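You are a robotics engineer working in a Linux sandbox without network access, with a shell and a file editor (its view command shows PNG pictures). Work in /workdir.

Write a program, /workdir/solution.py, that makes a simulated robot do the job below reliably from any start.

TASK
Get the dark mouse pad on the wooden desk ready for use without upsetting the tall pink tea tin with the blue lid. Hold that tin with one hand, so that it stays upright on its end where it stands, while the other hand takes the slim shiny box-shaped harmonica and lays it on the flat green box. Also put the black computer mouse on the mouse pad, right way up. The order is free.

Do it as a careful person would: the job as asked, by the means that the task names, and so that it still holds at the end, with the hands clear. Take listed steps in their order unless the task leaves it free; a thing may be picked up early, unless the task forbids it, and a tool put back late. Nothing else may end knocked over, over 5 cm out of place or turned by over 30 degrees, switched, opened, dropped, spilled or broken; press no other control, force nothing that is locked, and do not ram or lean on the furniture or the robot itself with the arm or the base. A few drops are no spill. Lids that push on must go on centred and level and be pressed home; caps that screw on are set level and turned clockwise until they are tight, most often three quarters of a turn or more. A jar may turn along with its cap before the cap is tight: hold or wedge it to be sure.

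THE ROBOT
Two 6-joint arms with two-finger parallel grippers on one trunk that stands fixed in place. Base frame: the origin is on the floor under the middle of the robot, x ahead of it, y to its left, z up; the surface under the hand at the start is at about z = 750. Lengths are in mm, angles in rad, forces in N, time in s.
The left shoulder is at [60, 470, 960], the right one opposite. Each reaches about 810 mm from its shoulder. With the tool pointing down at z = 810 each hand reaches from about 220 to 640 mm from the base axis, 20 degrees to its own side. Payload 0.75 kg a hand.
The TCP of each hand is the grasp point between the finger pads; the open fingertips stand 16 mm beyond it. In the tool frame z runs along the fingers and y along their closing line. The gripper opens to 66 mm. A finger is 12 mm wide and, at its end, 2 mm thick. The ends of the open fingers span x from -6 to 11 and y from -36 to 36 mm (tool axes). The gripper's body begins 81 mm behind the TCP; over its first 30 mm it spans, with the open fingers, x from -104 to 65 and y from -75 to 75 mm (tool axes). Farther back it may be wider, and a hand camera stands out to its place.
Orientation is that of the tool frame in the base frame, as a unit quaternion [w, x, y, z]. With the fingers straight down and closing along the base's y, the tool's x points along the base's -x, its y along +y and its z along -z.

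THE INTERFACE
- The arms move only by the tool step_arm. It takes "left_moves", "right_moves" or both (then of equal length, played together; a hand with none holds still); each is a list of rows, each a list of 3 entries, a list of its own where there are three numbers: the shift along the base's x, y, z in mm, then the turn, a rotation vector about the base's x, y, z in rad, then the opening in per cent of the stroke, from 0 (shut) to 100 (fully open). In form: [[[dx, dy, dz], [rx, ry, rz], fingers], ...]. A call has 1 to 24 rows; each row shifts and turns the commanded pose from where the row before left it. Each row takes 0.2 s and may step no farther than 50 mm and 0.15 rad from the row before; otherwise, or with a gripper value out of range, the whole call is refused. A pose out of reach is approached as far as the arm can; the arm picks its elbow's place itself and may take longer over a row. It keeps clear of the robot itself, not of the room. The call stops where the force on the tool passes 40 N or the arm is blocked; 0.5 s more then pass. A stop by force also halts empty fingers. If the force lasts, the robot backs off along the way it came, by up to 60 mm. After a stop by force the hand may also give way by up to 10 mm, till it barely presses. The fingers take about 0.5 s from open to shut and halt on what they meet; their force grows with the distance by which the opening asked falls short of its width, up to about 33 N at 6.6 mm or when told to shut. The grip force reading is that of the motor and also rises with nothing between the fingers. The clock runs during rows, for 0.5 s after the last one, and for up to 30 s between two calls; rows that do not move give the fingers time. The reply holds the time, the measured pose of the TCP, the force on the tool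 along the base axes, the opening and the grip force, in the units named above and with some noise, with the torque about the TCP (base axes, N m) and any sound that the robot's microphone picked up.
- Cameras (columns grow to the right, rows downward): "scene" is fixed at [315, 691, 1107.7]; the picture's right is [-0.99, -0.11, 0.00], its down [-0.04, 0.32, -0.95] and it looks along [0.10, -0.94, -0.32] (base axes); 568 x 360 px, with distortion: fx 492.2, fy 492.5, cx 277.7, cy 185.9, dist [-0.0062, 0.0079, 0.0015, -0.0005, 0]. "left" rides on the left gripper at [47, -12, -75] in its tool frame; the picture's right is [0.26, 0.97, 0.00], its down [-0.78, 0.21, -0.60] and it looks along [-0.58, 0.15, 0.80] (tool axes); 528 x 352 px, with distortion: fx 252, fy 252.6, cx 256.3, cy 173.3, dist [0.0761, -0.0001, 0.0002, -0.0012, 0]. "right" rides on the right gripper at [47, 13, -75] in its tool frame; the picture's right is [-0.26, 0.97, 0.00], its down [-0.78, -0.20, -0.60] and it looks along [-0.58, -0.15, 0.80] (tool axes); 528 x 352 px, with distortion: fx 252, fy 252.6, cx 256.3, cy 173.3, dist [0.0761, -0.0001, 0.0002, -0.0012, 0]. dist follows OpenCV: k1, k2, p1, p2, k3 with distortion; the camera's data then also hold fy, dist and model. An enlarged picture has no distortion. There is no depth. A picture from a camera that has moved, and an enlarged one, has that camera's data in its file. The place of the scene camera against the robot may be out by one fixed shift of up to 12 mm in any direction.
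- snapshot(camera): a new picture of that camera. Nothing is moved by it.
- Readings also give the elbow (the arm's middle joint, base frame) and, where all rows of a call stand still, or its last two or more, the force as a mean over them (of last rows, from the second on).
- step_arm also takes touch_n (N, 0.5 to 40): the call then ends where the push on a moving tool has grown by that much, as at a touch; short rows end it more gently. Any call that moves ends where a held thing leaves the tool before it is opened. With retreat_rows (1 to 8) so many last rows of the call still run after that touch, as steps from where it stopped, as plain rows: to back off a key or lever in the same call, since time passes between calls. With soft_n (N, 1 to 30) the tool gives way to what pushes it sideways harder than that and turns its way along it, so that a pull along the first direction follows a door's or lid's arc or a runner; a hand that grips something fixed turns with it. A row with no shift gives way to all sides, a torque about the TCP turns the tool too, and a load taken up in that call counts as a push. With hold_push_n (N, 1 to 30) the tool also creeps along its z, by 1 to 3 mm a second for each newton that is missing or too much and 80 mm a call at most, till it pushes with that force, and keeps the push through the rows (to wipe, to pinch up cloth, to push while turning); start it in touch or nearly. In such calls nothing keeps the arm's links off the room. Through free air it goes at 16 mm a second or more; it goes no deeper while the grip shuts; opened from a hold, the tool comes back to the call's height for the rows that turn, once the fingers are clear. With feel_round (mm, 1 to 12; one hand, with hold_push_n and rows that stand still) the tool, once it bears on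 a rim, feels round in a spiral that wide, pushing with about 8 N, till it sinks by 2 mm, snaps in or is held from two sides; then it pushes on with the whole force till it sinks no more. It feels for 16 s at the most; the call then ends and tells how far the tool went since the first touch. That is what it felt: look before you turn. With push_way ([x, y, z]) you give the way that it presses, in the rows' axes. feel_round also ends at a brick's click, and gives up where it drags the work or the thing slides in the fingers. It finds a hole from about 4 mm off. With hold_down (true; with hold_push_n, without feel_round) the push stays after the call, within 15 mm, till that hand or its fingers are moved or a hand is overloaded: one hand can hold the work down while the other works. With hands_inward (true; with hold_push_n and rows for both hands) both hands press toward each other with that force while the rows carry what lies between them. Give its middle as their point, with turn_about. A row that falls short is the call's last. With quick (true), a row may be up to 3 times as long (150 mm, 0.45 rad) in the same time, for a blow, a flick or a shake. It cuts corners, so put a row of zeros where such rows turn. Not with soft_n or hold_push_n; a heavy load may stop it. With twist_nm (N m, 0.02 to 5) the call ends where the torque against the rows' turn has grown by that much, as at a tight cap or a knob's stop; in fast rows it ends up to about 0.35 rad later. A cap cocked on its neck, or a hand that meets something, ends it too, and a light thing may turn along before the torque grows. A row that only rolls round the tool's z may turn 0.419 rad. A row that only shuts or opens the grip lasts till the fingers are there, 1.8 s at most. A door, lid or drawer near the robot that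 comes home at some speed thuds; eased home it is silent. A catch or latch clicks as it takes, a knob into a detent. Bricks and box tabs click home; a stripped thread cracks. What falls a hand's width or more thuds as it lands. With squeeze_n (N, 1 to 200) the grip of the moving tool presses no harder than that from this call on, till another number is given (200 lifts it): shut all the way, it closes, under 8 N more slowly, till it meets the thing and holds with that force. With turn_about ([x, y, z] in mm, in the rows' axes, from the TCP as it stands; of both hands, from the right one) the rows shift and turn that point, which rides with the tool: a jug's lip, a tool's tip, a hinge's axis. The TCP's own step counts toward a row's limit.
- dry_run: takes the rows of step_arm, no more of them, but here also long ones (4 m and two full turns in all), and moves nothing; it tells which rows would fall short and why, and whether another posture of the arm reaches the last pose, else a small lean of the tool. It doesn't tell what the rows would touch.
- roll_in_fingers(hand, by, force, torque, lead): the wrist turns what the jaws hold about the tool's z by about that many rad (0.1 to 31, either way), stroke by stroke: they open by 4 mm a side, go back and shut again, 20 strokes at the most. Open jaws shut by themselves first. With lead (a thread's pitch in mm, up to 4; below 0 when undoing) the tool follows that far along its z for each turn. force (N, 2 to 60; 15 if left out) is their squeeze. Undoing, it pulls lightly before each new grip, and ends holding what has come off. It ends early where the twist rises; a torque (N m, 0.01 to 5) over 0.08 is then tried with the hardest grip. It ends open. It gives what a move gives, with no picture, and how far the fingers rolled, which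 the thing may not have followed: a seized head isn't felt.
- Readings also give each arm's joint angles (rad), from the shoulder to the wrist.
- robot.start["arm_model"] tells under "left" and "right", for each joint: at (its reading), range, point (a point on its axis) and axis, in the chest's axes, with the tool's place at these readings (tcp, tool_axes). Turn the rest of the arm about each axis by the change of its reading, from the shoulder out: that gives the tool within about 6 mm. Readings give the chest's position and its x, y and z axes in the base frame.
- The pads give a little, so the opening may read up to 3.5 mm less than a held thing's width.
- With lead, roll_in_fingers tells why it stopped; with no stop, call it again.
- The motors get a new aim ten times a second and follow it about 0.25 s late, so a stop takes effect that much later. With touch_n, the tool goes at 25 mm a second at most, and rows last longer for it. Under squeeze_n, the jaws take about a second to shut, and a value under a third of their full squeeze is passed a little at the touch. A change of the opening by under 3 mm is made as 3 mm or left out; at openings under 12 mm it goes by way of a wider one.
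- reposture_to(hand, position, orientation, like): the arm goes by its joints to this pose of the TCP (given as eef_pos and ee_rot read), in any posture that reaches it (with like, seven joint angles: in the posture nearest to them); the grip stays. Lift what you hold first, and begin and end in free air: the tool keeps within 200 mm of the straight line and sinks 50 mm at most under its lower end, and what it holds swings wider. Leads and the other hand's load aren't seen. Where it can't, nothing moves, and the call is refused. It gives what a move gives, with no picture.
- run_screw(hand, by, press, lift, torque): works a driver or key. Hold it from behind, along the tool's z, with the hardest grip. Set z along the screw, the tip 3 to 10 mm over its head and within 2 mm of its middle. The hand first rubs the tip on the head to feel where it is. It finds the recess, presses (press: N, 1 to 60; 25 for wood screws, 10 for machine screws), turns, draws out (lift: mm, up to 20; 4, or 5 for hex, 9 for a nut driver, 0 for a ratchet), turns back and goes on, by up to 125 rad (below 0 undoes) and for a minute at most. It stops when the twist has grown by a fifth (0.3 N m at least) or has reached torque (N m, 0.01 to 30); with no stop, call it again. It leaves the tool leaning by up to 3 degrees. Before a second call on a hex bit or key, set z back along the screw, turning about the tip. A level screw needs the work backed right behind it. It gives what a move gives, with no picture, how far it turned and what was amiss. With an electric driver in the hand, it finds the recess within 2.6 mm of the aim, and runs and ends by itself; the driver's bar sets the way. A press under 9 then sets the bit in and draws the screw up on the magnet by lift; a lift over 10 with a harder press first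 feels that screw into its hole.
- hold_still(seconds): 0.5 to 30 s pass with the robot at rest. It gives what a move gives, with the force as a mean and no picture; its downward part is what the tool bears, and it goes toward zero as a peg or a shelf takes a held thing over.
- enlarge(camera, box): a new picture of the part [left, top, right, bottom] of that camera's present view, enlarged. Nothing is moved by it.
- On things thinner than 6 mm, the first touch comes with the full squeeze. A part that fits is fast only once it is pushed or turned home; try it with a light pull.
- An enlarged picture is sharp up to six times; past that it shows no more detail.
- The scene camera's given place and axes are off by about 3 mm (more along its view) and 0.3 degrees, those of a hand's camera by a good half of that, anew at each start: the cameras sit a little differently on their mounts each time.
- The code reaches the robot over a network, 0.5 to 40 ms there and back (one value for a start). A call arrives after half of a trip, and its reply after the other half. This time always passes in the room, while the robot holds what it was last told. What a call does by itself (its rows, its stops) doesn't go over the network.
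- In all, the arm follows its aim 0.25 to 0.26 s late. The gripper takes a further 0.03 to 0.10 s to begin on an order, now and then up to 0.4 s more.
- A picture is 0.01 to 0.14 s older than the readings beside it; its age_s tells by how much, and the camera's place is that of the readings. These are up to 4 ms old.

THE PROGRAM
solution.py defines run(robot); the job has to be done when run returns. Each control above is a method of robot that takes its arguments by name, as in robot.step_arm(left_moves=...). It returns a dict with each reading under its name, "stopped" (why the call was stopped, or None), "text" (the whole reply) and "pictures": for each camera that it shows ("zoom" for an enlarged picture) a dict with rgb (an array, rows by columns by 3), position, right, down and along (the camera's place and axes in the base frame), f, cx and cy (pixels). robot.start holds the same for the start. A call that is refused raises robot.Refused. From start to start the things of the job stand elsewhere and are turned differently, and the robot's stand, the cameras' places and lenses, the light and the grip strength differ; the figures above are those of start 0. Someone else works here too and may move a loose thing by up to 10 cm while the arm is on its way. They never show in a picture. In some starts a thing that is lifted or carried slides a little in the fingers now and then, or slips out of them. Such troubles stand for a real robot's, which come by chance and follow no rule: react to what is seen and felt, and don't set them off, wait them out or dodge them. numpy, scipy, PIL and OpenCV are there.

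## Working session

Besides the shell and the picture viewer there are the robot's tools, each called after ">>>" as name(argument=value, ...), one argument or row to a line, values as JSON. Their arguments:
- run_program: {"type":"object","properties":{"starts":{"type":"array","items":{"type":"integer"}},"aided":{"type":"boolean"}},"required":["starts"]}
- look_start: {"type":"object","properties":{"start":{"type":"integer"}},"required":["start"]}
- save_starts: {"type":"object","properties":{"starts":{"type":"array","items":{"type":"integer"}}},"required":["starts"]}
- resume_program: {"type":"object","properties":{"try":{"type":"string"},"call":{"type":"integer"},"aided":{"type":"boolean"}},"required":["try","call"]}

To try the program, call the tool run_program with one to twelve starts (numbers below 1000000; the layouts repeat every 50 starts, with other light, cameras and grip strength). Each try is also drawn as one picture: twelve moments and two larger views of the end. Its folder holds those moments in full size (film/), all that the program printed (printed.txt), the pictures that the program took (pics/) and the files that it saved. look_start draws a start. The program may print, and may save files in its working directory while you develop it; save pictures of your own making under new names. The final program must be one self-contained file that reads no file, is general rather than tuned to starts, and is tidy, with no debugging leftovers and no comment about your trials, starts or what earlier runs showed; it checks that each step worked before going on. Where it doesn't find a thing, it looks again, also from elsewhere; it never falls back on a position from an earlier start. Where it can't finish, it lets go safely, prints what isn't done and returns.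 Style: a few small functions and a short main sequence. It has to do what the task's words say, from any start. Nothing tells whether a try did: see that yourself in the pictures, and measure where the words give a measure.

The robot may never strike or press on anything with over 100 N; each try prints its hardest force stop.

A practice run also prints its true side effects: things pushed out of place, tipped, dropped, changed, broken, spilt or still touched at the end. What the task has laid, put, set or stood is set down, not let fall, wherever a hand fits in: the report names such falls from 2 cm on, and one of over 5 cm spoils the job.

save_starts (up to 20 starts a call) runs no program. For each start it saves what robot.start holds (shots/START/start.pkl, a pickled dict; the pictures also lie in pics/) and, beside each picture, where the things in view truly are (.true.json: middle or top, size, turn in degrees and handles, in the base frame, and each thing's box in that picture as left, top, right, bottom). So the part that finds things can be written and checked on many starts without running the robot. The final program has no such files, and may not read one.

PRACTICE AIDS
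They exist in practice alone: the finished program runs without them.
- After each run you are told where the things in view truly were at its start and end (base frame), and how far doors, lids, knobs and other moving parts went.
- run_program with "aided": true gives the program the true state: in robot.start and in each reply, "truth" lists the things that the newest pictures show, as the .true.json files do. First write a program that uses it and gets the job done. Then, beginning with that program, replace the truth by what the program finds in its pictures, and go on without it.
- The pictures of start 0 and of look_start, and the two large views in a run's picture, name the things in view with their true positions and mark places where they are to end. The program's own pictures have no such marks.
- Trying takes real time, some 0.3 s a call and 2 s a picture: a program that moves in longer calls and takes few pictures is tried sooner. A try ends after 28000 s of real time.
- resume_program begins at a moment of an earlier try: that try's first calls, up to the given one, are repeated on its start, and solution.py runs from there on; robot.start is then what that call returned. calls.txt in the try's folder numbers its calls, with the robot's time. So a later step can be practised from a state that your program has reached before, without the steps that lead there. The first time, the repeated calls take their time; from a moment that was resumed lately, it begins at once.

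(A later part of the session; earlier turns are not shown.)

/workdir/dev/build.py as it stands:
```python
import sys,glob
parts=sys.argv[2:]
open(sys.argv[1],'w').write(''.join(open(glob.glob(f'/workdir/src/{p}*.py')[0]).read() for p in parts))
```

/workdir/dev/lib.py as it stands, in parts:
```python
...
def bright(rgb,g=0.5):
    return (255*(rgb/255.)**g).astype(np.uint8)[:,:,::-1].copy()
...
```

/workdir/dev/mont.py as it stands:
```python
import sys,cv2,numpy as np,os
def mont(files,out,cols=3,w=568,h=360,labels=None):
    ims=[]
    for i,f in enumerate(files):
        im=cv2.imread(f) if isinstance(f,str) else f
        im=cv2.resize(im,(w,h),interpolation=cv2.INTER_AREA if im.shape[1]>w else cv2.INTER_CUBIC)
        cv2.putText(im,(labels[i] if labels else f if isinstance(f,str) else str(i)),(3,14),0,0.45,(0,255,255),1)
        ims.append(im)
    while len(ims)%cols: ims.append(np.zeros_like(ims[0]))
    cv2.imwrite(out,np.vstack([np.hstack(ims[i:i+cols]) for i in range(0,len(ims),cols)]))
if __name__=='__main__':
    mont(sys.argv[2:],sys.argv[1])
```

>>> run_program(
  starts=[40,41,42,43,44,45,46,47,48,49],
)

```text
start 40: the program ran to its end; ended at 334 s after 135 calls; force stops 0; side effects: none; picture: runs/032_start40/film.png
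truly, at the start (base frame, mm): tea tin middle [559.0, 211.0, 809.0], turned 86.0 degrees; harmonica middle [534.0, 75.0, 763.0], turned 31.0 degrees; green string box middle [360.0, -122.0, 755.0], turned 157.0 degrees; wireless mouse middle [515.0, -97.0, 769.0], turned -139.0 degrees; mouse pad top [505.0, 141.0, 753.0], turned -90.0 degrees; foam windscreen middle [294.0, 342.0, 981.0], turned 136.0 degrees; microphone middle [287.0, 337.0, 949.0], turned to -0.0 degrees (shut -25.0, open 25.0); boom head middle [339.0, 397.0, 903.0], turned to -0.0 degrees (shut -45.0, open 12.0); microphone cable middle [295.0, 346.0, 868.0]; microphone plug middle [269.0, 323.0, 866.0], turned -90.0 degrees; lid middle [559.0, 211.0, 860.0], turned 86.0 degrees; computer glass door middle [492.0, -207.0, 958.0], turned to 0.0 degrees (shut 0.0, open 42.0); toy robot middle [363.0, -231.0, 820.0], turned -140.0 degrees; green string box flap middle [360.0, -121.0, 761.0], turned to -0.0 degrees (shut 0.0, open 150.0); forward arrow key middle [484.0, 318.0, 778.0], slid to -0.0 (shut 0.0, open 4.0); end key middle [503.0, 317.0, 780.0], slid to -0.0 (shut 0.0, open 4.0)
truly, at the end (base frame, mm): tea tin middle [567.0, 207.0, 809.0], turned 85.0 degrees; harmonica middle [362.0, -126.0, 772.0], turned -67.0 degrees; green string box middle [360.0, -122.0, 755.0], turned 157.0 degrees; wireless mouse middle [480.0, 76.0, 772.0], turned -63.0 degrees; mouse pad top [508.0, 140.0, 753.0], turned -90.0 degrees; foam windscreen middle [294.0, 342.0, 981.0], turned 136.0 degrees; microphone middle [287.0, 337.0, 949.0], turned to -0.0 degrees (shut -25.0, open 25.0); boom head middle [339.0, 397.0, 903.0], turned to -0.0 degrees (shut -45.0, open 12.0); boom upper arm middle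 [468.0, 530.0, 965.0], turned to 0.0 degrees (shut -12.0, open 45.0); microphone cable middle [295.0, 346.0, 868.0]; upper case fan middle [405.0, -410.0, 986.0], turned to 0.0 degrees (shut 0.0, open 360.0); boom upper link middle [483.0, 546.0, 945.0], turned to 0.0 degrees (shut -12.0, open 45.0); microphone plug middle [269.0, 323.0, 866.0], turned -90.0 degrees; furry clip microphone middle [517.0, 580.0, 1009.0], turned -90.0 degrees; toy robot middle [363.0, -231.0, 820.0], turned -140.0 degrees; lower case fan middle [405.0, -410.0, 864.0], turned to 0.0 degrees (shut 0.0, open 360.0)
truly, parts that move: microphone turns from -25 (shut) to 25 (open) degrees: -0 at the start, -0 to -0 on the way, -0 at the end; boom head turns from -45 (shut) to 12 (open) degrees: -0 at the start, -0 to -0 on the way, -0 at the end; computer glass door turns from 0 (shut) to 42 (open) degrees: 0 at the start, 0 to 0 on the way, 0 at the end; green string box flap turns from 0 (shut) to 150 (open) degrees: -0 at the start, -0 to -0 on the way, -0 at the end; forward arrow key slides from 0 (shut) to 4 (open) mm: -0 at the start, -0 to -0 on the way, -0 at the end; end key slides from 0 (shut) to 4 (open) mm: -0 at the start, -0 to -0 on the way, -0 at the end; down arrow key slides from 0 (shut) to 4 (open) mm: -0 at the start, -0 to -0 on the way, -0 at the end; up arrow key slides from 0 (shut) to 4 (open) mm: -0 at the start, -0 to -0 on the way, -0 at the end

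start 41: the program ran to its end; ended at 296 s after 112 calls; force stops 0; side effects: none; picture: runs/032_start41/film.png
truly, at the start (base frame, mm): tea tin middle [564.0, 109.0, 809.0], turned 100.0 degrees; harmonica middle [532.0, -2.0, 763.0], turned -123.0 degrees; green string box middle [385.0, -189.0, 755.0], turned -168.0 degrees; wireless mouse middle [551.0, -216.0, 769.0], turned -7.0 degrees; mouse pad top [555.0, 41.0, 753.0], turned -90.0 degrees; computer glass door middle [542.0, -307.0, 958.0], turned to 0.0 degrees (shut 0.0, open 42.0); mobile phone middle [386.0, 680.0, 754.0], turned -78.0 degrees; orange usb stick middle [374.0, 755.0, 754.0], turned -71.0 degrees; tuner power button middle [413.0, 786.0, 768.0], slid to -0.0 (shut 0.0, open 2.0); toy robot middle [413.0, -331.0, 820.0], turned -140.0 degrees; guitar tuner middle [430.0, 820.0, 758.0], turned -98.0 degrees; string winder head middle [495.0, 714.0, 757.0], turned to 0.0 degrees (shut 0.0, open 360.0); green string box flap middle [385.0, -188.0, 761.0], turned to -0.0 degrees (shut 0.0, open 150.0); white guitar pick middle [379.0, 880.0, 751.0], turned -90.0 degrees; string winder middle [554.0, 702.0, 758.0], turned -28.0 degrees; mouse forward button middle [524.0, -197.0, 769.0], slid to -0.0 (shut 0.0, open 1.0)
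truly, at the end (base frame, mm): tea tin middle [564.0, 101.0, 809.0], turned 101.0 degrees; harmonica middle [384.0, -190.0, 772.0], turned 148.0 degrees; green string box middle [383.0, -192.0, 755.0], turned -168.0 degrees; wireless mouse middle [525.0, -36.0, 772.0], turned 108.0 degrees; mouse pad top [555.0, 38.0, 753.0], turned -90.0 degrees; foam windscreen middle [344.0, 242.0, 981.0], turned 136.0 degrees; boom head middle [389.0, 297.0, 903.0], turned to -0.0 degrees (shut -45.0, open 12.0); microphone middle [337.0, 237.0, 949.0], turned to -0.0 degrees (shut -25.0, open 25.0); boom upper arm middle [518.0, 430.0, 965.0], turned to 0.0 degrees (shut -12.0, open 45.0); furry clip microphone middle [567.0, 480.0, 1009.0], turned -90.0 degrees; boom upper link middle [533.0, 446.0, 945.0], turned to 0.0 degrees (shut -12.0, open 45.0); microphone cable middle [345.0, 246.0, 868.0]; toy robot middle [413.0, -331.0, 820.0], turned -140.0 degrees; microphone plug middle [319.0, 223.0, 866.0], turned -90.0 degrees; mobile phone middle [386.0, 680.0, 754.0], turned -78.0 degrees; green string box flap middle [383.0, -191.0, 761.0], turned to -0.0 degrees (shut 0.0, open 150.0)
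truly, parts that move: computer glass door turns from 0 (shut) to 42 (open) degrees: 0 at the start, 0 to 0 on the way, 0 at the end; tuner power button slides from 0 (shut) to 2 (open) mm: -0 at the start, -0 to -0 on the way, -0 at the end; string winder head turns from 0 (shut) to 360 (open) degrees: 0 at the start, 0 to 0 on the way, 0 at the end; green string box flap turns from 0 (shut) to 150 (open) degrees: -0 at the start, -0 to -0 on the way, -0 at the end; mouse forward button slides from 0 (shut) to 1 (open) mm: -0 at the start, -0 to -0 on the way, -0 at the end; boom upper link turns from -12 (shut) to 45 (open) degrees: 0 at the start, 0 to 0 on the way, 0 at the end; boom upper arm turns from -12 (shut) to 45 (open) degrees: 0 at the start, 0 to 0 on the way, 0 at the end; boom elbow turns from -35 (shut) to 15 (open) degrees: -0 at the start, -0 to -0 on the way, -0 at the end

start 42: the program ran to its end; ended at 324 s after 121 calls; force stops 0; side effects: none; picture: runs/032_start42/film.png
truly, at the start (base frame, mm): tea tin middle [566.0, 130.0, 809.0], turned -149.0 degrees; harmonica middle [526.0, -49.0, 763.0], turned -167.0 degrees; green string box middle [376.0, -205.0, 755.0], turned -111.0 degrees; wireless mouse middle [574.0, -220.0, 769.0], turned 100.0 degrees; computer glass door middle [542.0, -307.0, 958.0], turned to 0.0 degrees (shut 0.0, open 42.0); toy robot middle [413.0, -331.0, 820.0], turned -140.0 degrees; mobile phone middle [386.0, 680.0, 754.0], turned -78.0 degrees; orange usb stick middle [374.0, 755.0, 754.0], turned -71.0 degrees; tuner power button middle [413.0, 786.0, 768.0], slid to -0.0 (shut 0.0, open 2.0); green string box flap middle [375.0, -205.0, 761.0], turned to -0.0 degrees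 (shut 0.0, open 150.0); string winder head middle [495.0, 714.0, 757.0], turned to 0.0 degrees (shut 0.0, open 360.0); guitar tuner middle [430.0, 820.0, 758.0], turned -98.0 degrees; upper case fan middle [455.0, -510.0, 986.0], turned to 0.0 degrees (shut 0.0, open 360.0); furry clip microphone middle [567.0, 480.0, 1009.0], turned -90.0 degrees; boom upper link middle [533.0, 446.0, 945.0], turned to 0.0 degrees (shut -12.0, open 45.0); boom upper arm middle [518.0, 430.0, 965.0], turned to 0.0 degrees (shut -12.0, open 45.0)
truly, at the end (base frame, mm): tea tin middle [571.0, 125.0, 809.0], turned -149.0 degrees; harmonica middle [374.0, -205.0, 772.0], turned 116.0 degrees; green string box middle [374.0, -206.0, 755.0], turned -111.0 degrees; wireless mouse middle [511.0, -46.0, 772.0], turned 104.0 degrees; mouse pad top [556.0, 40.0, 753.0], turned -90.0 degrees; foam windscreen middle [344.0, 242.0, 981.0], turned 136.0 degrees; boom head middle [389.0, 297.0, 903.0], turned to -0.0 degrees (shut -45.0, open 12.0); boom upper arm middle [518.0, 430.0, 965.0], turned to 0.0 degrees (shut -12.0, open 45.0); microphone middle [337.0, 237.0, 949.0], turned to -0.0 degrees (shut -25.0, open 25.0); furry clip microphone middle [567.0, 480.0, 1009.0], turned -90.0 degrees; boom upper link middle [533.0, 446.0, 945.0], turned to 0.0 degrees (shut -12.0, open 45.0); toy robot middle [413.0, -331.0, 820.0], turned -140.0 degrees; microphone cable middle [345.0, 246.0, 868.0]; upper case fan middle [455.0, -510.0, 986.0], turned to 0.0 degrees (shut 0.0, open 360.0); microphone plug middle [319.0, 223.0, 866.0], turned -90.0 degrees; green string box flap middle [373.0, -206.0, 761.0], turned to -0.0 degrees (shut 0.0, open 150.0)
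truly, parts that move: computer glass door turns from 0 (shut) to 42 (open) degrees: 0 at the start, 0 to 0 on the way, 0 at the end; tuner power button slides from 0 (shut) to 2 (open) mm: -0 at the start, -0 to -0 on the way, -0 at the end; green string box flap turns from 0 (shut) to 150 (open) degrees: -0 at the start, -0 to -0 on the way, -0 at the end; string winder head turns from 0 (shut) to 360 (open) degrees: 0 at the start, 0 to 0 on the way, 0 at the end; upper case fan turns from 0 (shut) to 360 (open) degrees: 0 at the start, 0 to 0 on the way, 0 at the end; boom upper link turns from -12 (shut) to 45 (open) degrees: 0 at the start, 0 to 0 on the way, 0 at the end; boom upper arm turns from -12 (shut) to 45 (open) degrees: 0 at the start, 0 to 0 on the way, 0 at the end; boom elbow turns from -35 (shut) to 15 (open) degrees: -0 at the start, -0 to -0 on the way, -0 at the end

start 43: the program ran to its end; ended at 284 s after 112 calls; force stops 0; side effects: none; picture: runs/032_start43/film.png
truly, at the start (base frame, mm): tea tin middle [577.0, 92.0, 809.0], turned 36.0 degrees; harmonica middle [586.0, -36.0, 763.0], turned 163.0 degrees; green string box middle [378.0, -202.0, 755.0], turned 99.0 degrees; wireless mouse middle [498.0, -196.0, 769.0], turned 5.0 degrees; mouse pad top [555.0, 41.0, 753.0], turned -90.0 degrees; computer glass door middle [542.0, -307.0, 958.0], turned to 0.0 degrees (shut 0.0, open 42.0); mobile phone middle [386.0, 680.0, 754.0], turned -78.0 degrees; orange usb stick middle [374.0, 755.0, 754.0], turned -71.0 degrees; tuner power button middle [413.0, 786.0, 768.0], slid to -0.0 (shut 0.0, open 2.0); toy robot middle [413.0, -331.0, 820.0], turned -140.0 degrees; string winder head middle [495.0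, 714.0, 757.0], turned to 0.0 degrees (shut 0.0, open 360.0); guitar tuner middle [430.0, 820.0, 758.0], turned -98.0 degrees; furry clip microphone middle [567.0, 480.0, 1009.0], turned -90.0 degrees; upper case fan middle [455.0, -510.0, 986.0], turned to 0.0 degrees (shut 0.0, open 360.0); green string box flap middle [379.0, -202.0, 761.0], turned to -0.0 degrees (shut 0.0, open 150.0); boom upper link middle [533.0, 446.0, 945.0], turned to 0.0 degrees (shut -12.0, open 45.0)
truly, at the end (base frame, mm): tea tin middle [581.0, 87.0, 809.0], turned 36.0 degrees; harmonica middle [381.0, -203.0, 772.0], turned 144.0 degrees; green string box middle [378.0, -202.0, 755.0], turned 99.0 degrees; wireless mouse middle [521.0, -37.0, 772.0], turned 105.0 degrees; mouse pad top [556.0, 39.0, 753.0], turned -90.0 degrees; foam windscreen middle [344.0, 242.0, 981.0], turned 136.0 degrees; boom upper arm middle [518.0, 430.0, 965.0], turned to 0.0 degrees (shut -12.0, open 45.0); boom head middle [389.0, 297.0, 903.0], turned to -0.0 degrees (shut -45.0, open 12.0); microphone middle [337.0, 237.0, 949.0], turned to -0.0 degrees (shut -25.0, open 25.0); furry clip microphone middle [567.0, 480.0, 1009.0], turned -90.0 degrees; boom upper link middle [533.0, 446.0, 945.0], turned to 0.0 degrees (shut -12.0, open 45.0); toy robot middle [413.0, -331.0, 820.0], turned -140.0 degrees; microphone cable middle [345.0, 246.0, 868.0]; microphone plug middle [319.0, 223.0, 866.0], turned -90.0 degrees; green string box flap middle [379.0, -202.0, 761.0], turned to -0.0 degrees (shut 0.0, open 150.0); computer glass door middle [542.0, -307.0, 958.0], turned to 0.0 degrees (shut 0.0, open 42.0)
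truly, parts that move: computer glass door turns from 0 (shut) to 42 (open) degrees: 0 at the start, 0 to 0 on the way, 0 at the end; tuner power button slides from 0 (shut) to 2 (open) mm: -0 at the start, -0 to -0 on the way, -0 at the end; string winder head turns from 0 (shut) to 360 (open) degrees: 0 at the start, 0 to 0 on the way, 0 at the end; upper case fan turns from 0 (shut) to 360 (open) degrees: 0 at the start, 0 to 0 on the way, 0 at the end; green string box flap turns from 0 (shut) to 150 (open) degrees: -0 at the start, -0 to -0 on the way, -0 at the end; boom upper link turns from -12 (shut) to 45 (open) degrees: 0 at the start, 0 to 0 on the way, 0 at the end; boom upper arm turns from -12 (shut) to 45 (open) degrees: 0 at the start, 0 to 0 on the way, 0 at the end; boom elbow turns from -35 (shut) to 15 (open) degrees: -0 at the start, -0 to -0 on the way, -0 at the end

start 44: the program ran to its end; ended at 342 s after 133 calls; force stops 0; side effects: none; picture: runs/032_start44/film.png
truly, at the start (base frame, mm): tea tin middle [418.0, 147.0, 809.0], turned -150.0 degrees; harmonica middle [442.0, 39.0, 763.0], turned -23.0 degrees; green string box middle [325.0, -180.0, 755.0], turned -172.0 degrees; wireless mouse middle [471.0, -178.0, 769.0], turned -57.0 degrees; mouse pad top [505.0, 91.0, 753.0], turned -90.0 degrees; lid middle [418.0, 147.0, 860.0], turned -150.0 degrees; microphone middle [287.0, 287.0, 949.0], turned to -0.0 degrees (shut -25.0, open 25.0); foam windscreen middle [294.0, 292.0, 981.0], turned 136.0 degrees; microphone plug middle [269.0, 273.0, 866.0], turned -90.0 degrees; computer glass door middle [492.0, -257.0, 958.0], turned to 0.0 degrees (shut 0.0, open 42.0); boom head middle [339.0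, 347.0, 903.0], turned to -0.0 degrees (shut -45.0, open 12.0); toy robot middle [363.0, -281.0, 820.0], turned -140.0 degrees; forward arrow key middle [484.0, 267.0, 778.0], slid to -0.0 (shut 0.0, open 4.0); green string box flap middle [325.0, -179.0, 761.0], turned to -0.0 degrees (shut 0.0, open 150.0); end key middle [503.0, 267.0, 780.0], slid to -0.0 (shut 0.0, open 4.0); mouse pad middle [505.0, 91.0, 751.0], turned -89.0 degrees
truly, at the end (base frame, mm): tea tin middle [414.0, 141.0, 809.0], turned -149.0 degrees; harmonica middle [324.0, -179.0, 772.0], turned -36.0 degrees; green string box middle [325.0, -180.0, 755.0], turned -172.0 degrees; wireless mouse middle [491.0, 22.0, 772.0], turned -49.0 degrees; mouse pad top [504.0, 89.0, 753.0], turned -90.0 degrees; foam windscreen middle [294.0, 292.0, 981.0], turned 136.0 degrees; boom head middle [339.0, 347.0, 903.0], turned to -0.0 degrees (shut -45.0, open 12.0); microphone middle [287.0, 287.0, 949.0], turned to -0.0 degrees (shut -25.0, open 25.0); boom upper arm middle [468.0, 480.0, 965.0], turned to 0.0 degrees (shut -12.0, open 45.0); boom upper link middle [483.0, 496.0, 945.0], turned to 0.0 degrees (shut -12.0, open 45.0); furry clip microphone middle [517.0, 530.0, 1009.0], turned -90.0 degrees; microphone cable middle [295.0, 296.0, 868.0]; upper case fan middle [405.0, -460.0, 986.0], turned to 0.0 degrees (shut 0.0, open 360.0); microphone plug middle [269.0, 273.0, 866.0], turned -90.0 degrees; toy robot middle [363.0, -281.0, 820.0], turned -140.0 degrees; lower case fan middle [405.0, -460.0, 864.0], turned to 0.0 degrees (shut 0.0, open 360.0)
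truly, parts that move: microphone turns from -25 (shut) to 25 (open) degrees: -0 at the start, -0 to -0 on the way, -0 at the end; computer glass door turns from 0 (shut) to 42 (open) degrees: 0 at the start, 0 to 0 on the way, 0 at the end; boom head turns from -45 (shut) to 12 (open) degrees: -0 at the start, -0 to -0 on the way, -0 at the end; forward arrow key slides from 0 (shut) to 4 (open) mm: -0 at the start, -0 to -0 on the way, -0 at the end; green string box flap turns from 0 (shut) to 150 (open) degrees: -0 at the start, -0 to -0 on the way, -0 at the end; end key slides from 0 (shut) to 4 (open) mm: -0 at the start, -0 to -0 on the way, -0 at the end; page down key slides from 0 (shut) to 4 (open) mm: -0 at the start, -0 to -0 on the way, -0 at the end; up arrow key slides from 0 (shut) to 4 (open) mm: -0 at the start, -0 to -0 on the way, -0 at the end

start 45: the program ran to its end; ended at 290 s after 116 calls; force stops 0; side effects: none; picture: runs/032_start45/film.png
truly, at the start (base frame, mm): tea tin middle [620.0, 174.0, 809.0], turned 66.0 degrees; harmonica middle [498.0, 101.0, 763.0], turned 28.0 degrees; green string box middle [416.0, -108.0, 755.0], turned -179.0 degrees; wireless mouse middle [565.0, -134.0, 769.0], turned -106.0 degrees; mouse pad top [555.0, 141.0, 753.0], turned -90.0 degrees; foam windscreen middle [344.0, 342.0, 981.0], turned 136.0 degrees; microphone middle [337.0, 337.0, 949.0], turned to -0.0 degrees (shut -25.0, open 25.0); microphone mute button middle [307.0, 325.0, 925.0], slid to -0.0 (shut 0.0, open 2.0); microphone plug middle [319.0, 323.0, 866.0], turned -90.0 degrees; boom head middle [389.0, 397.0, 903.0], turned to -0.0 degrees (shut -45.0, open 12.0); computer glass door middle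 [542.0, -207.0, 958.0], turned to 0.0 degrees (shut 0.0, open 42.0); toy robot middle [413.0, -231.0, 820.0], turned -140.0 degrees; green string box flap middle [416.0, -107.0, 761.0], turned to -0.0 degrees (shut 0.0, open 150.0); upper case fan middle [455.0, -410.0, 986.0], turned to 0.0 degrees (shut 0.0, open 360.0); lid middle [620.0, 174.0, 860.0], turned 66.0 degrees; forward arrow key middle [534.0, 317.0, 778.0], slid to -0.0 (shut 0.0, open 4.0)
truly, at the end (base frame, mm): tea tin middle [625.0, 173.0, 809.0], turned 66.0 degrees; harmonica middle [418.0, -107.0, 772.0], turned -47.0 degrees; green string box middle [416.0, -108.0, 755.0], turned -178.0 degrees; wireless mouse middle [527.0, 78.0, 772.0], turned -48.0 degrees; mouse pad top [557.0, 141.0, 753.0], turned -90.0 degrees; foam windscreen middle [344.0, 342.0, 981.0], turned 136.0 degrees; microphone middle [337.0, 337.0, 949.0], turned to -0.0 degrees (shut -25.0, open 25.0); boom head middle [389.0, 397.0, 903.0], turned to -0.0 degrees (shut -45.0, open 12.0); microphone cable middle [345.0, 346.0, 868.0]; microphone plug middle [319.0, 323.0, 866.0], turned -90.0 degrees; boom upper arm middle [518.0, 530.0, 965.0], turned to 0.0 degrees (shut -12.0, open 45.0); upper case fan middle [455.0, -410.0, 986.0], turned to 0.0 degrees (shut 0.0, open 360.0); boom upper link middle [533.0, 546.0, 945.0], turned to 0.0 degrees (shut -12.0, open 45.0); furry clip microphone middle [567.0, 580.0, 1009.0], turned -90.0 degrees; toy robot middle [413.0, -231.0, 820.0], turned -140.0 degrees; lower case fan middle [455.0, -410.0, 864.0], turned to 0.0 degrees (shut 0.0, open 360.0)
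truly, parts that move: microphone turns from -25 (shut) to 25 (open) degrees: -0 at the start, -0 to -0 on the way, -0 at the end; microphone mute button slides from 0 (shut) to 2 (open) mm: -0 at the start, -0 to -0 on the way, -0 at the end; boom head turns from -45 (shut) to 12 (open) degrees: -0 at the start, -0 to -0 on the way, -0 at the end; computer glass door turns from 0 (shut) to 42 (open) degrees: 0 at the start, 0 to 0 on the way, 0 at the end; green string box flap turns from 0 (shut) to 150 (open) degrees: -0 at the start, -0 to -0 on the way, -0 at the end; upper case fan turns from 0 (shut) to 360 (open) degrees: 0 at the start, 0 to 0 on the way, 0 at the end; forward arrow key slides from 0 (shut) to 4 (open) mm: -0 at the start, -0 to -0 on the way, -0 at the end; down arrow key slides from 0 (shut) to 4 (open) mm: -0 at the start, -0 to -0 on the way, -0 at the end

start 46: the program ran to its end; ended at 790 s after 263 calls; force stops 0; side effects: none; picture: runs/032_start46/film.png
truly, at the start (base frame, mm): tea tin middle [588.0, 194.0, 809.0], turned 172.0 degrees; harmonica middle [477.0, 23.0, 763.0], turned 97.0 degrees; green string box middle [402.0, -116.0, 755.0], turned -31.0 degrees; wireless mouse middle [608.0, -111.0, 769.0], turned 3.0 degrees; mouse pad top [555.0, 141.0, 753.0], turned -90.0 degrees; mobile phone middle [386.0, 780.0, 754.0], turned -78.0 degrees; computer glass door middle [542.0, -207.0, 958.0], turned to 0.0 degrees (shut 0.0, open 42.0); orange usb stick middle [374.0, 855.0, 754.0], turned -71.0 degrees; toy robot middle [413.0, -231.0, 820.0], turned -140.0 degrees; boom upper arm middle [518.0, 530.0, 965.0], turned to 0.0 degrees (shut -12.0, open 45.0); boom upper link middle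 [533.0, 546.0, 945.0], turned to 0.0 degrees (shut -12.0, open 45.0); string winder head middle [495.0, 814.0, 757.0], turned to 0.0 degrees (shut 0.0, open 360.0); furry clip microphone middle [567.0, 580.0, 1009.0], turned -90.0 degrees; upper case fan middle [455.0, -410.0, 986.0], turned to 0.0 degrees (shut 0.0, open 360.0); guitar tuner middle [430.0, 920.0, 758.0], turned -98.0 degrees; green string box flap middle [402.0, -117.0, 761.0], turned to -0.0 degrees (shut 0.0, open 150.0)
truly, at the end (base frame, mm): tea tin middle [595.0, 193.0, 809.0], turned 171.0 degrees; harmonica middle [402.0, -117.0, 772.0], turned -71.0 degrees; green string box middle [402.0, -116.0, 755.0], turned -31.0 degrees; wireless mouse middle [514.0, 82.0, 772.0], turned 126.0 degrees; mouse pad top [558.0, 140.0, 753.0], turned -90.0 degrees; foam windscreen middle [344.0, 342.0, 981.0], turned 136.0 degrees; microphone middle [337.0, 337.0, 949.0], turned to -0.0 degrees (shut -25.0, open 25.0); boom head middle [389.0, 397.0, 903.0], turned to -0.0 degrees (shut -45.0, open 12.0); microphone cable middle [345.0, 346.0, 868.0]; microphone plug middle [319.0, 323.0, 866.0], turned -90.0 degrees; boom upper arm middle [518.0, 530.0, 965.0], turned to 0.0 degrees (shut -12.0, open 45.0); upper case fan middle [455.0, -410.0, 986.0], turned to -0.1 degrees (shut 0.0, open 360.0); boom upper link middle [533.0, 546.0, 945.0], turned to 0.0 degrees (shut -12.0, open 45.0); furry clip microphone middle [567.0, 580.0, 1009.0], turned -90.0 degrees; toy robot middle [414.0, -231.0, 820.0], turned -140.0 degrees; lower case fan middle [455.0, -410.0, 864.0], turned to -0.1 degrees (shut 0.0, open 360.0)
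truly, parts that move: computer glass door turns from 0 (shut) to 42 (open) degrees: 0 at the start, 0 to 0 on the way, -0 at the end; boom upper arm turns from -12 (shut) to 45 (open) degrees: 0 at the start, 0 to 0 on the way, 0 at the end; boom upper link turns from -12 (shut) to 45 (open) degrees: 0 at the start, 0 to 0 on the way, 0 at the end; string winder head turns from 0 (shut) to 360 (open) degrees: 0 at the start, 0 to 0 on the way, 0 at the end; upper case fan turns from 0 (shut) to 360 (open) degrees: 0 at the start, -0.1 to 0 on the way, -0.1 at the end; green string box flap turns from 0 (shut) to 150 (open) degrees: -0 at the start, -0 to -0 on the way, -0 at the end; control key slides from 0 (shut) to 4 (open) mm: -0 at the start, -0 to -0 on the way, -0 at the end; boom elbow turns from -35 (shut) to 15 (open) degrees: -0 at the start, -0 to -0 on the way, -0 at the end

start 47: the program ran to its end; ended at 398 s after 144 calls; force stops 0; side effects: none; picture: runs/032_start47/film.png
truly, at the start (base frame, mm): tea tin middle [561.0, 156.0, 809.0], turned 59.0 degrees; harmonica middle [457.0, 41.0, 763.0], turned -176.0 degrees; green string box middle [353.0, -158.0, 755.0], turned 100.0 degrees; wireless mouse middle [514.0, -163.0, 769.0], turned -178.0 degrees; mouse pad top [505.0, 91.0, 753.0], turned -90.0 degrees; foam windscreen middle [294.0, 292.0, 981.0], turned 136.0 degrees; microphone middle [287.0, 287.0, 949.0], turned to -0.0 degrees (shut -25.0, open 25.0); microphone plug middle [269.0, 273.0, 866.0], turned -90.0 degrees; microphone cable middle [295.0, 296.0, 868.0]; boom head middle [339.0, 347.0, 903.0], turned to -0.0 degrees (shut -45.0, open 12.0); computer glass door middle [492.0, -257.0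, 958.0], turned to 0.0 degrees (shut 0.0, open 42.0); toy robot middle [363.0, -281.0, 820.0], turned -140.0 degrees; green string box flap middle [354.0, -158.0, 761.0], turned to -0.0 degrees (shut 0.0, open 150.0); lid middle [561.0, 156.0, 860.0], turned 59.0 degrees; forward arrow key middle [484.0, 267.0, 778.0], slid to -0.0 (shut 0.0, open 4.0); down arrow key middle [484.0, 287.0, 778.0], slid to -0.0 (shut 0.0, open 4.0)
truly, at the end (base frame, mm): tea tin middle [567.0, 152.0, 809.0], turned 59.0 degrees; harmonica middle [357.0, -158.0, 772.0], turned 144.0 degrees; green string box middle [353.0, -158.0, 755.0], turned 100.0 degrees; wireless mouse middle [493.0, 56.0, 772.0], turned -68.0 degrees; mouse pad top [507.0, 90.0, 753.0], turned -90.0 degrees; foam windscreen middle [294.0, 292.0, 981.0], turned 136.0 degrees; boom head middle [339.0, 347.0, 903.0], turned to -0.0 degrees (shut -45.0, open 12.0); boom upper arm middle [468.0, 480.0, 965.0], turned to 0.0 degrees (shut -12.0, open 45.0); microphone middle [287.0, 287.0, 949.0], turned to -0.0 degrees (shut -25.0, open 25.0); furry clip microphone middle [517.0, 530.0, 1009.0], turned -90.0 degrees; boom upper link middle [483.0, 496.0, 945.0], turned to 0.0 degrees (shut -12.0, open 45.0); upper case fan middle [405.0, -460.0, 986.0], turned to 0.0 degrees (shut 0.0, open 360.0); microphone cable middle [295.0, 296.0, 868.0]; microphone plug middle [269.0, 273.0, 866.0], turned -90.0 degrees; toy robot middle [363.0, -281.0, 820.0], turned -140.0 degrees; lower case fan middle [405.0, -460.0, 864.0], turned to 0.0 degrees (shut 0.0, open 360.0)
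truly, parts that move: microphone turns from -25 (shut) to 25 (open) degrees: -0 at the start, -0 to -0 on the way, -0 at the end; boom head turns from -45 (shut) to 12 (open) degrees: -0 at the start, -0 to -0 on the way, -0 at the end; computer glass door turns from 0 (shut) to 42 (open) degrees: 0 at the start, 0 to 0 on the way, 0 at the end; green string box flap turns from 0 (shut) to 150 (open) degrees: -0 at the start, -0 to -0 on the way, -0 at the end; forward arrow key slides from 0 (shut) to 4 (open) mm: -0 at the start, -0 to -0 on the way, -0 at the end; down arrow key slides from 0 (shut) to 4 (open) mm: -0 at the start, -0 to -0 on the way, -0 at the end; end key slides from 0 (shut) to 4 (open) mm: -0 at the start, -0 to -0 on the way, -0 at the end; up arrow key slides from 0 (shut) to 4 (open) mm: -0 at the start, -0 to -0 on the way, -0 at the end

start 48: the program ran to its end; ended at 443 s after 161 calls; force stops 0; side effects: none; picture: runs/032_start48/film.png
truly, at the start (base frame, mm): tea tin middle [485.0, 201.0, 809.0], turned -36.0 degrees; harmonica middle [507.0, 25.0, 763.0], turned -103.0 degrees; green string box middle [444.0, -114.0, 755.0], turned -23.0 degrees; wireless mouse middle [596.0, -124.0, 769.0], turned 10.0 degrees; mouse pad top [555.0, 141.0, 753.0], turned -90.0 degrees; foam windscreen middle [344.0, 342.0, 981.0], turned 136.0 degrees; microphone middle [337.0, 337.0, 949.0], turned to -0.0 degrees (shut -25.0, open 25.0); microphone mute button middle [307.0, 325.0, 925.0], slid to -0.0 (shut 0.0, open 2.0); toy robot middle [414.0, -229.0, 820.0], turned -140.0 degrees; computer glass door middle [543.0, -206.0, 958.0], turned to 0.0 degrees (shut 0.0, open 42.0); microphone plug middle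 [319.0, 323.0, 866.0], turned -90.0 degrees; lid middle [485.0, 201.0, 860.0], turned -36.0 degrees; green string box flap middle [444.0, -115.0, 761.0], turned to -0.0 degrees (shut 0.0, open 150.0); boom head middle [389.0, 397.0, 903.0], turned to -0.0 degrees (shut -45.0, open 12.0); mouse forward button middle [565.0, -114.0, 769.0], slid to -0.0 (shut 0.0, open 1.0); mouse back button middle [567.0, -130.0, 769.0], slid to -0.0 (shut 0.0, open 1.0)
truly, at the end (base frame, mm): tea tin middle [482.0, 195.0, 809.0], turned -35.0 degrees; harmonica middle [444.0, -117.0, 772.0], turned 115.0 degrees; green string box middle [444.0, -114.0, 755.0], turned -23.0 degrees; wireless mouse middle [520.0, 65.0, 772.0], turned 129.0 degrees; mouse pad top [554.0, 139.0, 753.0], turned -90.0 degrees; foam windscreen middle [344.0, 342.0, 981.0], turned 136.0 degrees; microphone middle [337.0, 337.0, 949.0], turned to -0.0 degrees (shut -25.0, open 25.0); boom head middle [389.0, 397.0, 903.0], turned to -0.0 degrees (shut -45.0, open 12.0); microphone cable middle [345.0, 346.0, 868.0]; microphone plug middle [319.0, 323.0, 866.0], turned -90.0 degrees; boom upper arm middle [518.0, 530.0, 965.0], turned to 0.0 degrees (shut -12.0, open 45.0); upper case fan middle [455.0, -408.0, 986.0], turned to 0.0 degrees (shut 0.0, open 360.0); boom upper link middle [533.0, 546.0, 945.0], turned to 0.0 degrees (shut -12.0, open 45.0); toy robot middle [414.0, -229.0, 820.0], turned -140.0 degrees; lower case fan middle [455.0, -408.0, 864.0], turned to 0.0 degrees (shut 0.0, open 360.0); computer glass door middle [543.0, -206.0, 958.0], turned to 0.0 degrees (shut 0.0, open 42.0)
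truly, parts that move: microphone turns from -25 (shut) to 25 (open) degrees: -0 at the start, -0 to -0 on the way, -0 at the end; microphone mute button slides from 0 (shut) to 2 (open) mm: -0 at the start, -0 to -0 on the way, -0 at the end; computer glass door turns from 0 (shut) to 42 (open) degrees: 0 at the start, 0 to 0 on the way, 0 at the end; green string box flap turns from 0 (shut) to 150 (open) degrees: -0 at the start, -0 to -0 on the way, -0 at the end; boom head turns from -45 (shut) to 12 (open) degrees: -0 at the start, -0 to -0 on the way, -0 at the end; mouse forward button slides from 0 (shut) to 1 (open) mm: -0 at the start, -0 to -0 on the way, -0 at the end; mouse back button slides from 0 (shut) to 1 (open) mm: -0 at the start, -0 to -0 on the way, -0 at the end; forward arrow key slides from 0 (shut) to 4 (open) mm: -0 at the start, -0 to -0 on the way, -0 at the end

start 49: the program ran to its end; ended at 360 s after 135 calls; force stops 0; side effects: none; picture: runs/032_start49/film.png
truly, at the start (base frame, mm): tea tin middle [491.0, 166.0, 809.0], turned 107.0 degrees; harmonica middle [557.0, 28.0, 763.0], turned 5.0 degrees; green string box middle [337.0, -179.0, 755.0], turned -6.0 degrees; wireless mouse middle [497.0, -174.0, 769.0], turned 106.0 degrees; mouse pad top [505.0, 91.0, 753.0], turned -90.0 degrees; foam windscreen middle [294.0, 292.0, 981.0], turned 136.0 degrees; microphone middle [287.0, 287.0, 949.0], turned to -0.0 degrees (shut -25.0, open 25.0); microphone plug middle [269.0, 273.0, 866.0], turned -90.0 degrees; lid middle [491.0, 166.0, 860.0], turned 107.0 degrees; computer glass door middle [492.0, -257.0, 958.0], turned to 0.0 degrees (shut 0.0, open 42.0); microphone cable middle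 [295.0, 296.0, 868.0]; boom head middle [339.0, 347.0, 903.0], turned to -0.0 degrees (shut -45.0, open 12.0); toy robot middle [363.0, -281.0, 820.0], turned -140.0 degrees; green string box flap middle [337.0, -180.0, 761.0], turned to -0.0 degrees (shut 0.0, open 150.0); second mouse button middle [463.0, -167.0, 773.0], slid to -0.0 (shut 0.0, open 1.0); mouse pad middle [505.0, 91.0, 751.0], turned -89.0 degrees
truly, at the end (base frame, mm): tea tin middle [493.0, 162.0, 809.0], turned 107.0 degrees; harmonica middle [340.0, -179.0, 772.0], turned -52.0 degrees; green string box middle [337.0, -179.0, 755.0], turned -6.0 degrees; wireless mouse middle [494.0, 34.0, 772.0], turned 115.0 degrees; mouse pad top [506.0, 89.0, 753.0], turned -90.0 degrees; foam windscreen middle [294.0, 292.0, 981.0], turned 136.0 degrees; microphone middle [287.0, 287.0, 949.0], turned to -0.0 degrees (shut -25.0, open 25.0); boom head middle [339.0, 347.0, 903.0], turned to -0.0 degrees (shut -45.0, open 12.0); boom upper arm middle [468.0, 480.0, 965.0], turned to 0.0 degrees (shut -12.0, open 45.0); boom upper link middle [483.0, 496.0, 945.0], turned to 0.0 degrees (shut -12.0, open 45.0); computer lighting button middle [395.0, -490.0, 1134.0], slid to -0.0 (shut 0.0, open 2.0); microphone cable middle [295.0, 296.0, 868.0]; microphone plug middle [269.0, 273.0, 866.0], turned -90.0 degrees; toy robot middle [363.0, -281.0, 820.0], turned -140.0 degrees; computer glass door middle [492.0, -257.0, 958.0], turned to 0.0 degrees (shut 0.0, open 42.0); lower case fan middle [405.0, -460.0, 864.0], turned to 0.0 degrees (shut 0.0, open 360.0)
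truly, parts that move: microphone turns from -25 (shut) to 25 (open) degrees: -0 at the start, -0 to -0 on the way, -0 at the end; computer glass door turns from 0 (shut) to 42 (open) degrees: 0 at the start, 0 to 0 on the way, 0 at the end; boom head turns from -45 (shut) to 12 (open) degrees: -0 at the start, -0 to -0 on the way, -0 at the end; green string box flap turns from 0 (shut) to 150 (open) degrees: -0 at the start, -0 to -0 on the way, -0 at the end; second mouse button slides from 0 (shut) to 1 (open) mm: -0 at the start, -0 to -0 on the way, -0 at the end; forward arrow key slides from 0 (shut) to 4 (open) mm: -0 at the start, -0 to -0 on the way, -0 at the end; end key slides from 0 (shut) to 4 (open) mm: -0 at the start, -0 to -0 on the way, -0 at the end; down arrow key slides from 0 (shut) to 4 (open) mm: -0 at the start, -0 to -0 on the way, -0 at the end
```

```bash
cd /workdir/runs; ls 032_start46 032_start46/film; ls 032_start46/pics | head -5; ls 032_start46/pics | wc -l; cat 032_start*/printed.txt; head -c 1500 032_start46/calls.txt; echo; grep -c . 032_start46/calls.txt; grep -il "stop\|left the" 032_start*/calls.txt
```

```text
032_start46:
calls.txt
film
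film.png
pics
printed.txt
solution.py

032_start46/film:
00_0s.png
01_29s.png
02_67s.png
03_95s.png
04_124s.png
05_163s.png
06_238s.png
07_304s.png
08_391s.png
09_509s.png
10_703s.png
11_790s.png
000_left.json
000_left.png
000_right.json
000_right.png
000_scene.json
98
1 2.8 s step_arm
2 2.8 s snapshot
3 5.3 s step_arm
4 5.3 s snapshot
5 8.1 s step_arm
6 8.1 s snapshot
7 14.7 s step_arm
8 15.7 s step_arm
9 21.3 s step_arm
10 23.4 s step_arm
11 23.4 s snapshot
12 28.6 s step_arm
13 28.6 s snapshot
14 34.6 s step_arm
15 35.7 s step_arm
16 35.8 s snapshot
17 39.9 s step_arm
18 39.9 s snapshot
19 43.7 s step_arm
20 43.7 s snapshot
21 50.4 s step_arm
22 55.8 s step_arm
23 61.1 s step_arm
24 66.8 s step_arm
25 69.1 s step_arm
26 69.1 s snapshot
27 75.6 s step_arm
28 76.7 s step_arm
29 76.8 s snapshot
30 83.1 s step_arm
31 88.2 s step_arm
32 88.2 s snapshot
33 95.0 s step_arm
34 101.5 s step_arm
35 103.6 s step_arm
36 103.6 s snapshot
37 106.6 s step_arm
38 108.3 s step_arm
39 109.7 s step_arm
40 110.8 s step_arm
41 112.3 s step_arm
42 114.1 s step_arm
43 116.4 s step_arm
44 118.3 s step_arm
45 124.3 s step_arm
46 125.4 s step_arm
47 132.6 s step_arm
48 136.6 s step_arm
49 138.9 s step_arm
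50 138.9 s snapshot
51 143.1 s step_arm
52 144.2 s step_arm
53 145.5 s step_arm
54 146.5 s step_arm
55 148.0 s step_arm
56 149.7 s step_arm
57 151.1 s step_arm
58 157.3 s step_arm
59 162.6 s step_arm
60 167.3 s step_arm
61 172.7 s step_arm
62 174.6 s step_arm
63 176.8 s step_arm
64 178.3 s step_arm
65 180.8 s step_arm
66 181.8 s step_arm
67 182.9 s step_arm
68 185.4 s step_arm
69 191.0 s step_arm
70 191.0 s snapshot
71 192.9 s step_arm
72 192.9 s snapshot
73 194.3 s step_arm
74 196.4 s step_arm
75 198.1 s step_arm
76 203.6 s step_arm
77 208.9 s step_arm
78 210.7
263
```

View /workdir/runs/032_start46/film.png

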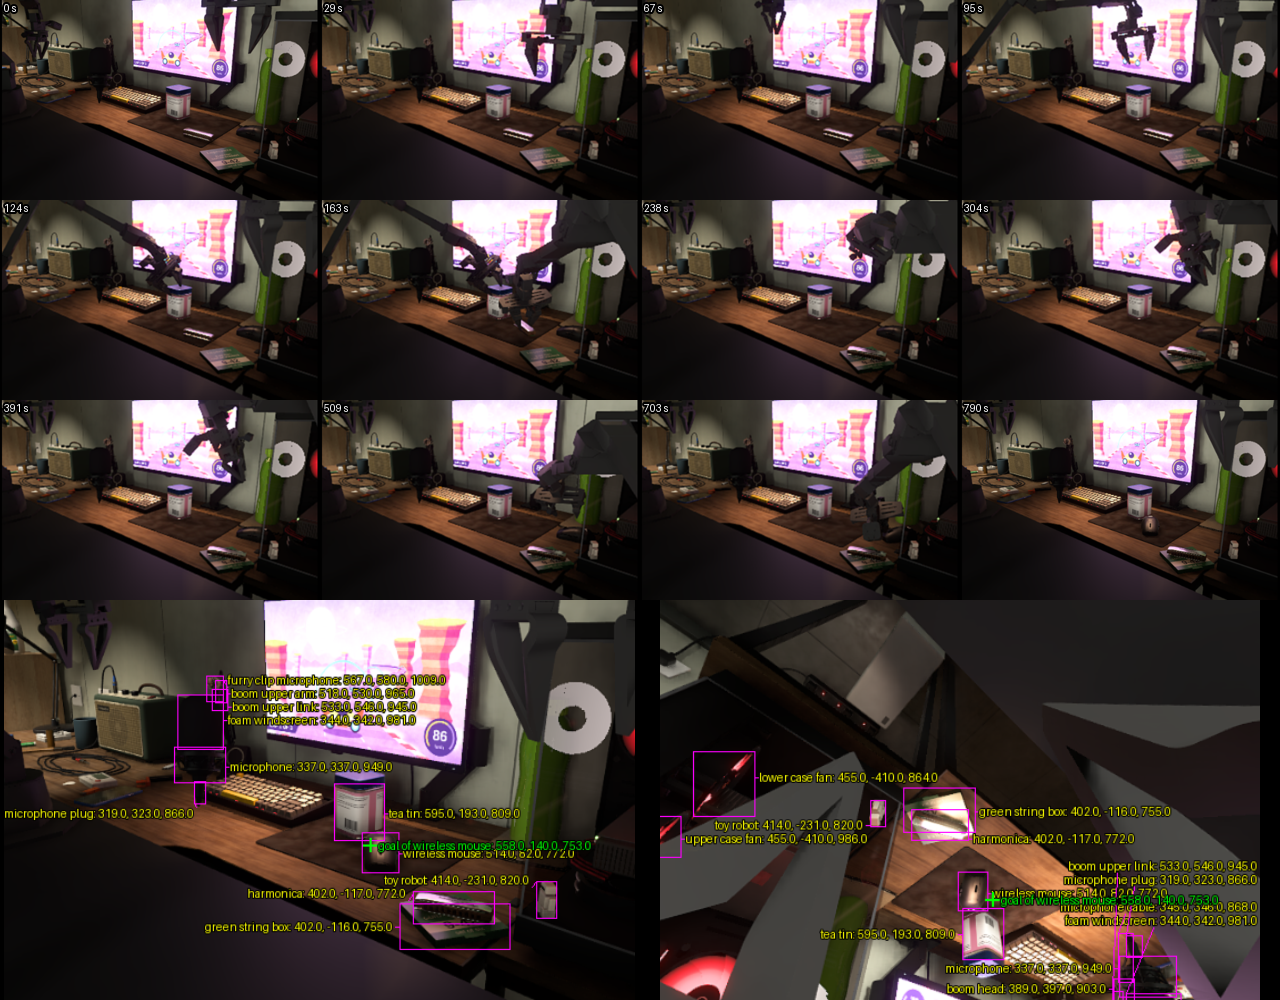

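```bash
cd /workdir/dev; python - <<'E'
import cv2,glob,numpy as np,re
from mont import mont
from lib import bright
ims=[];lab=[]
for n in (40,41,42,43,44,45,47,48,49):
    F=sorted(glob.glob(f'../runs/032_start{n}/film/*.png'))
    for f in (F[5],F[6],F[-1]):
        im=cv2.imread(f)[...,::-1]; ims.append(bright(im,.7)); lab.append('%d %s'%(n,f.split('_')[-1][:-4]))
print(ims[0].shape)
mont(ims,'/workdir/m1.png',cols=6,w=320,h=200,labels=lab)
E
cd ..; python dev/build.py solution.py p1 p2 p3 p4 p5 x0
```

```text
(400, 640, 3)
```

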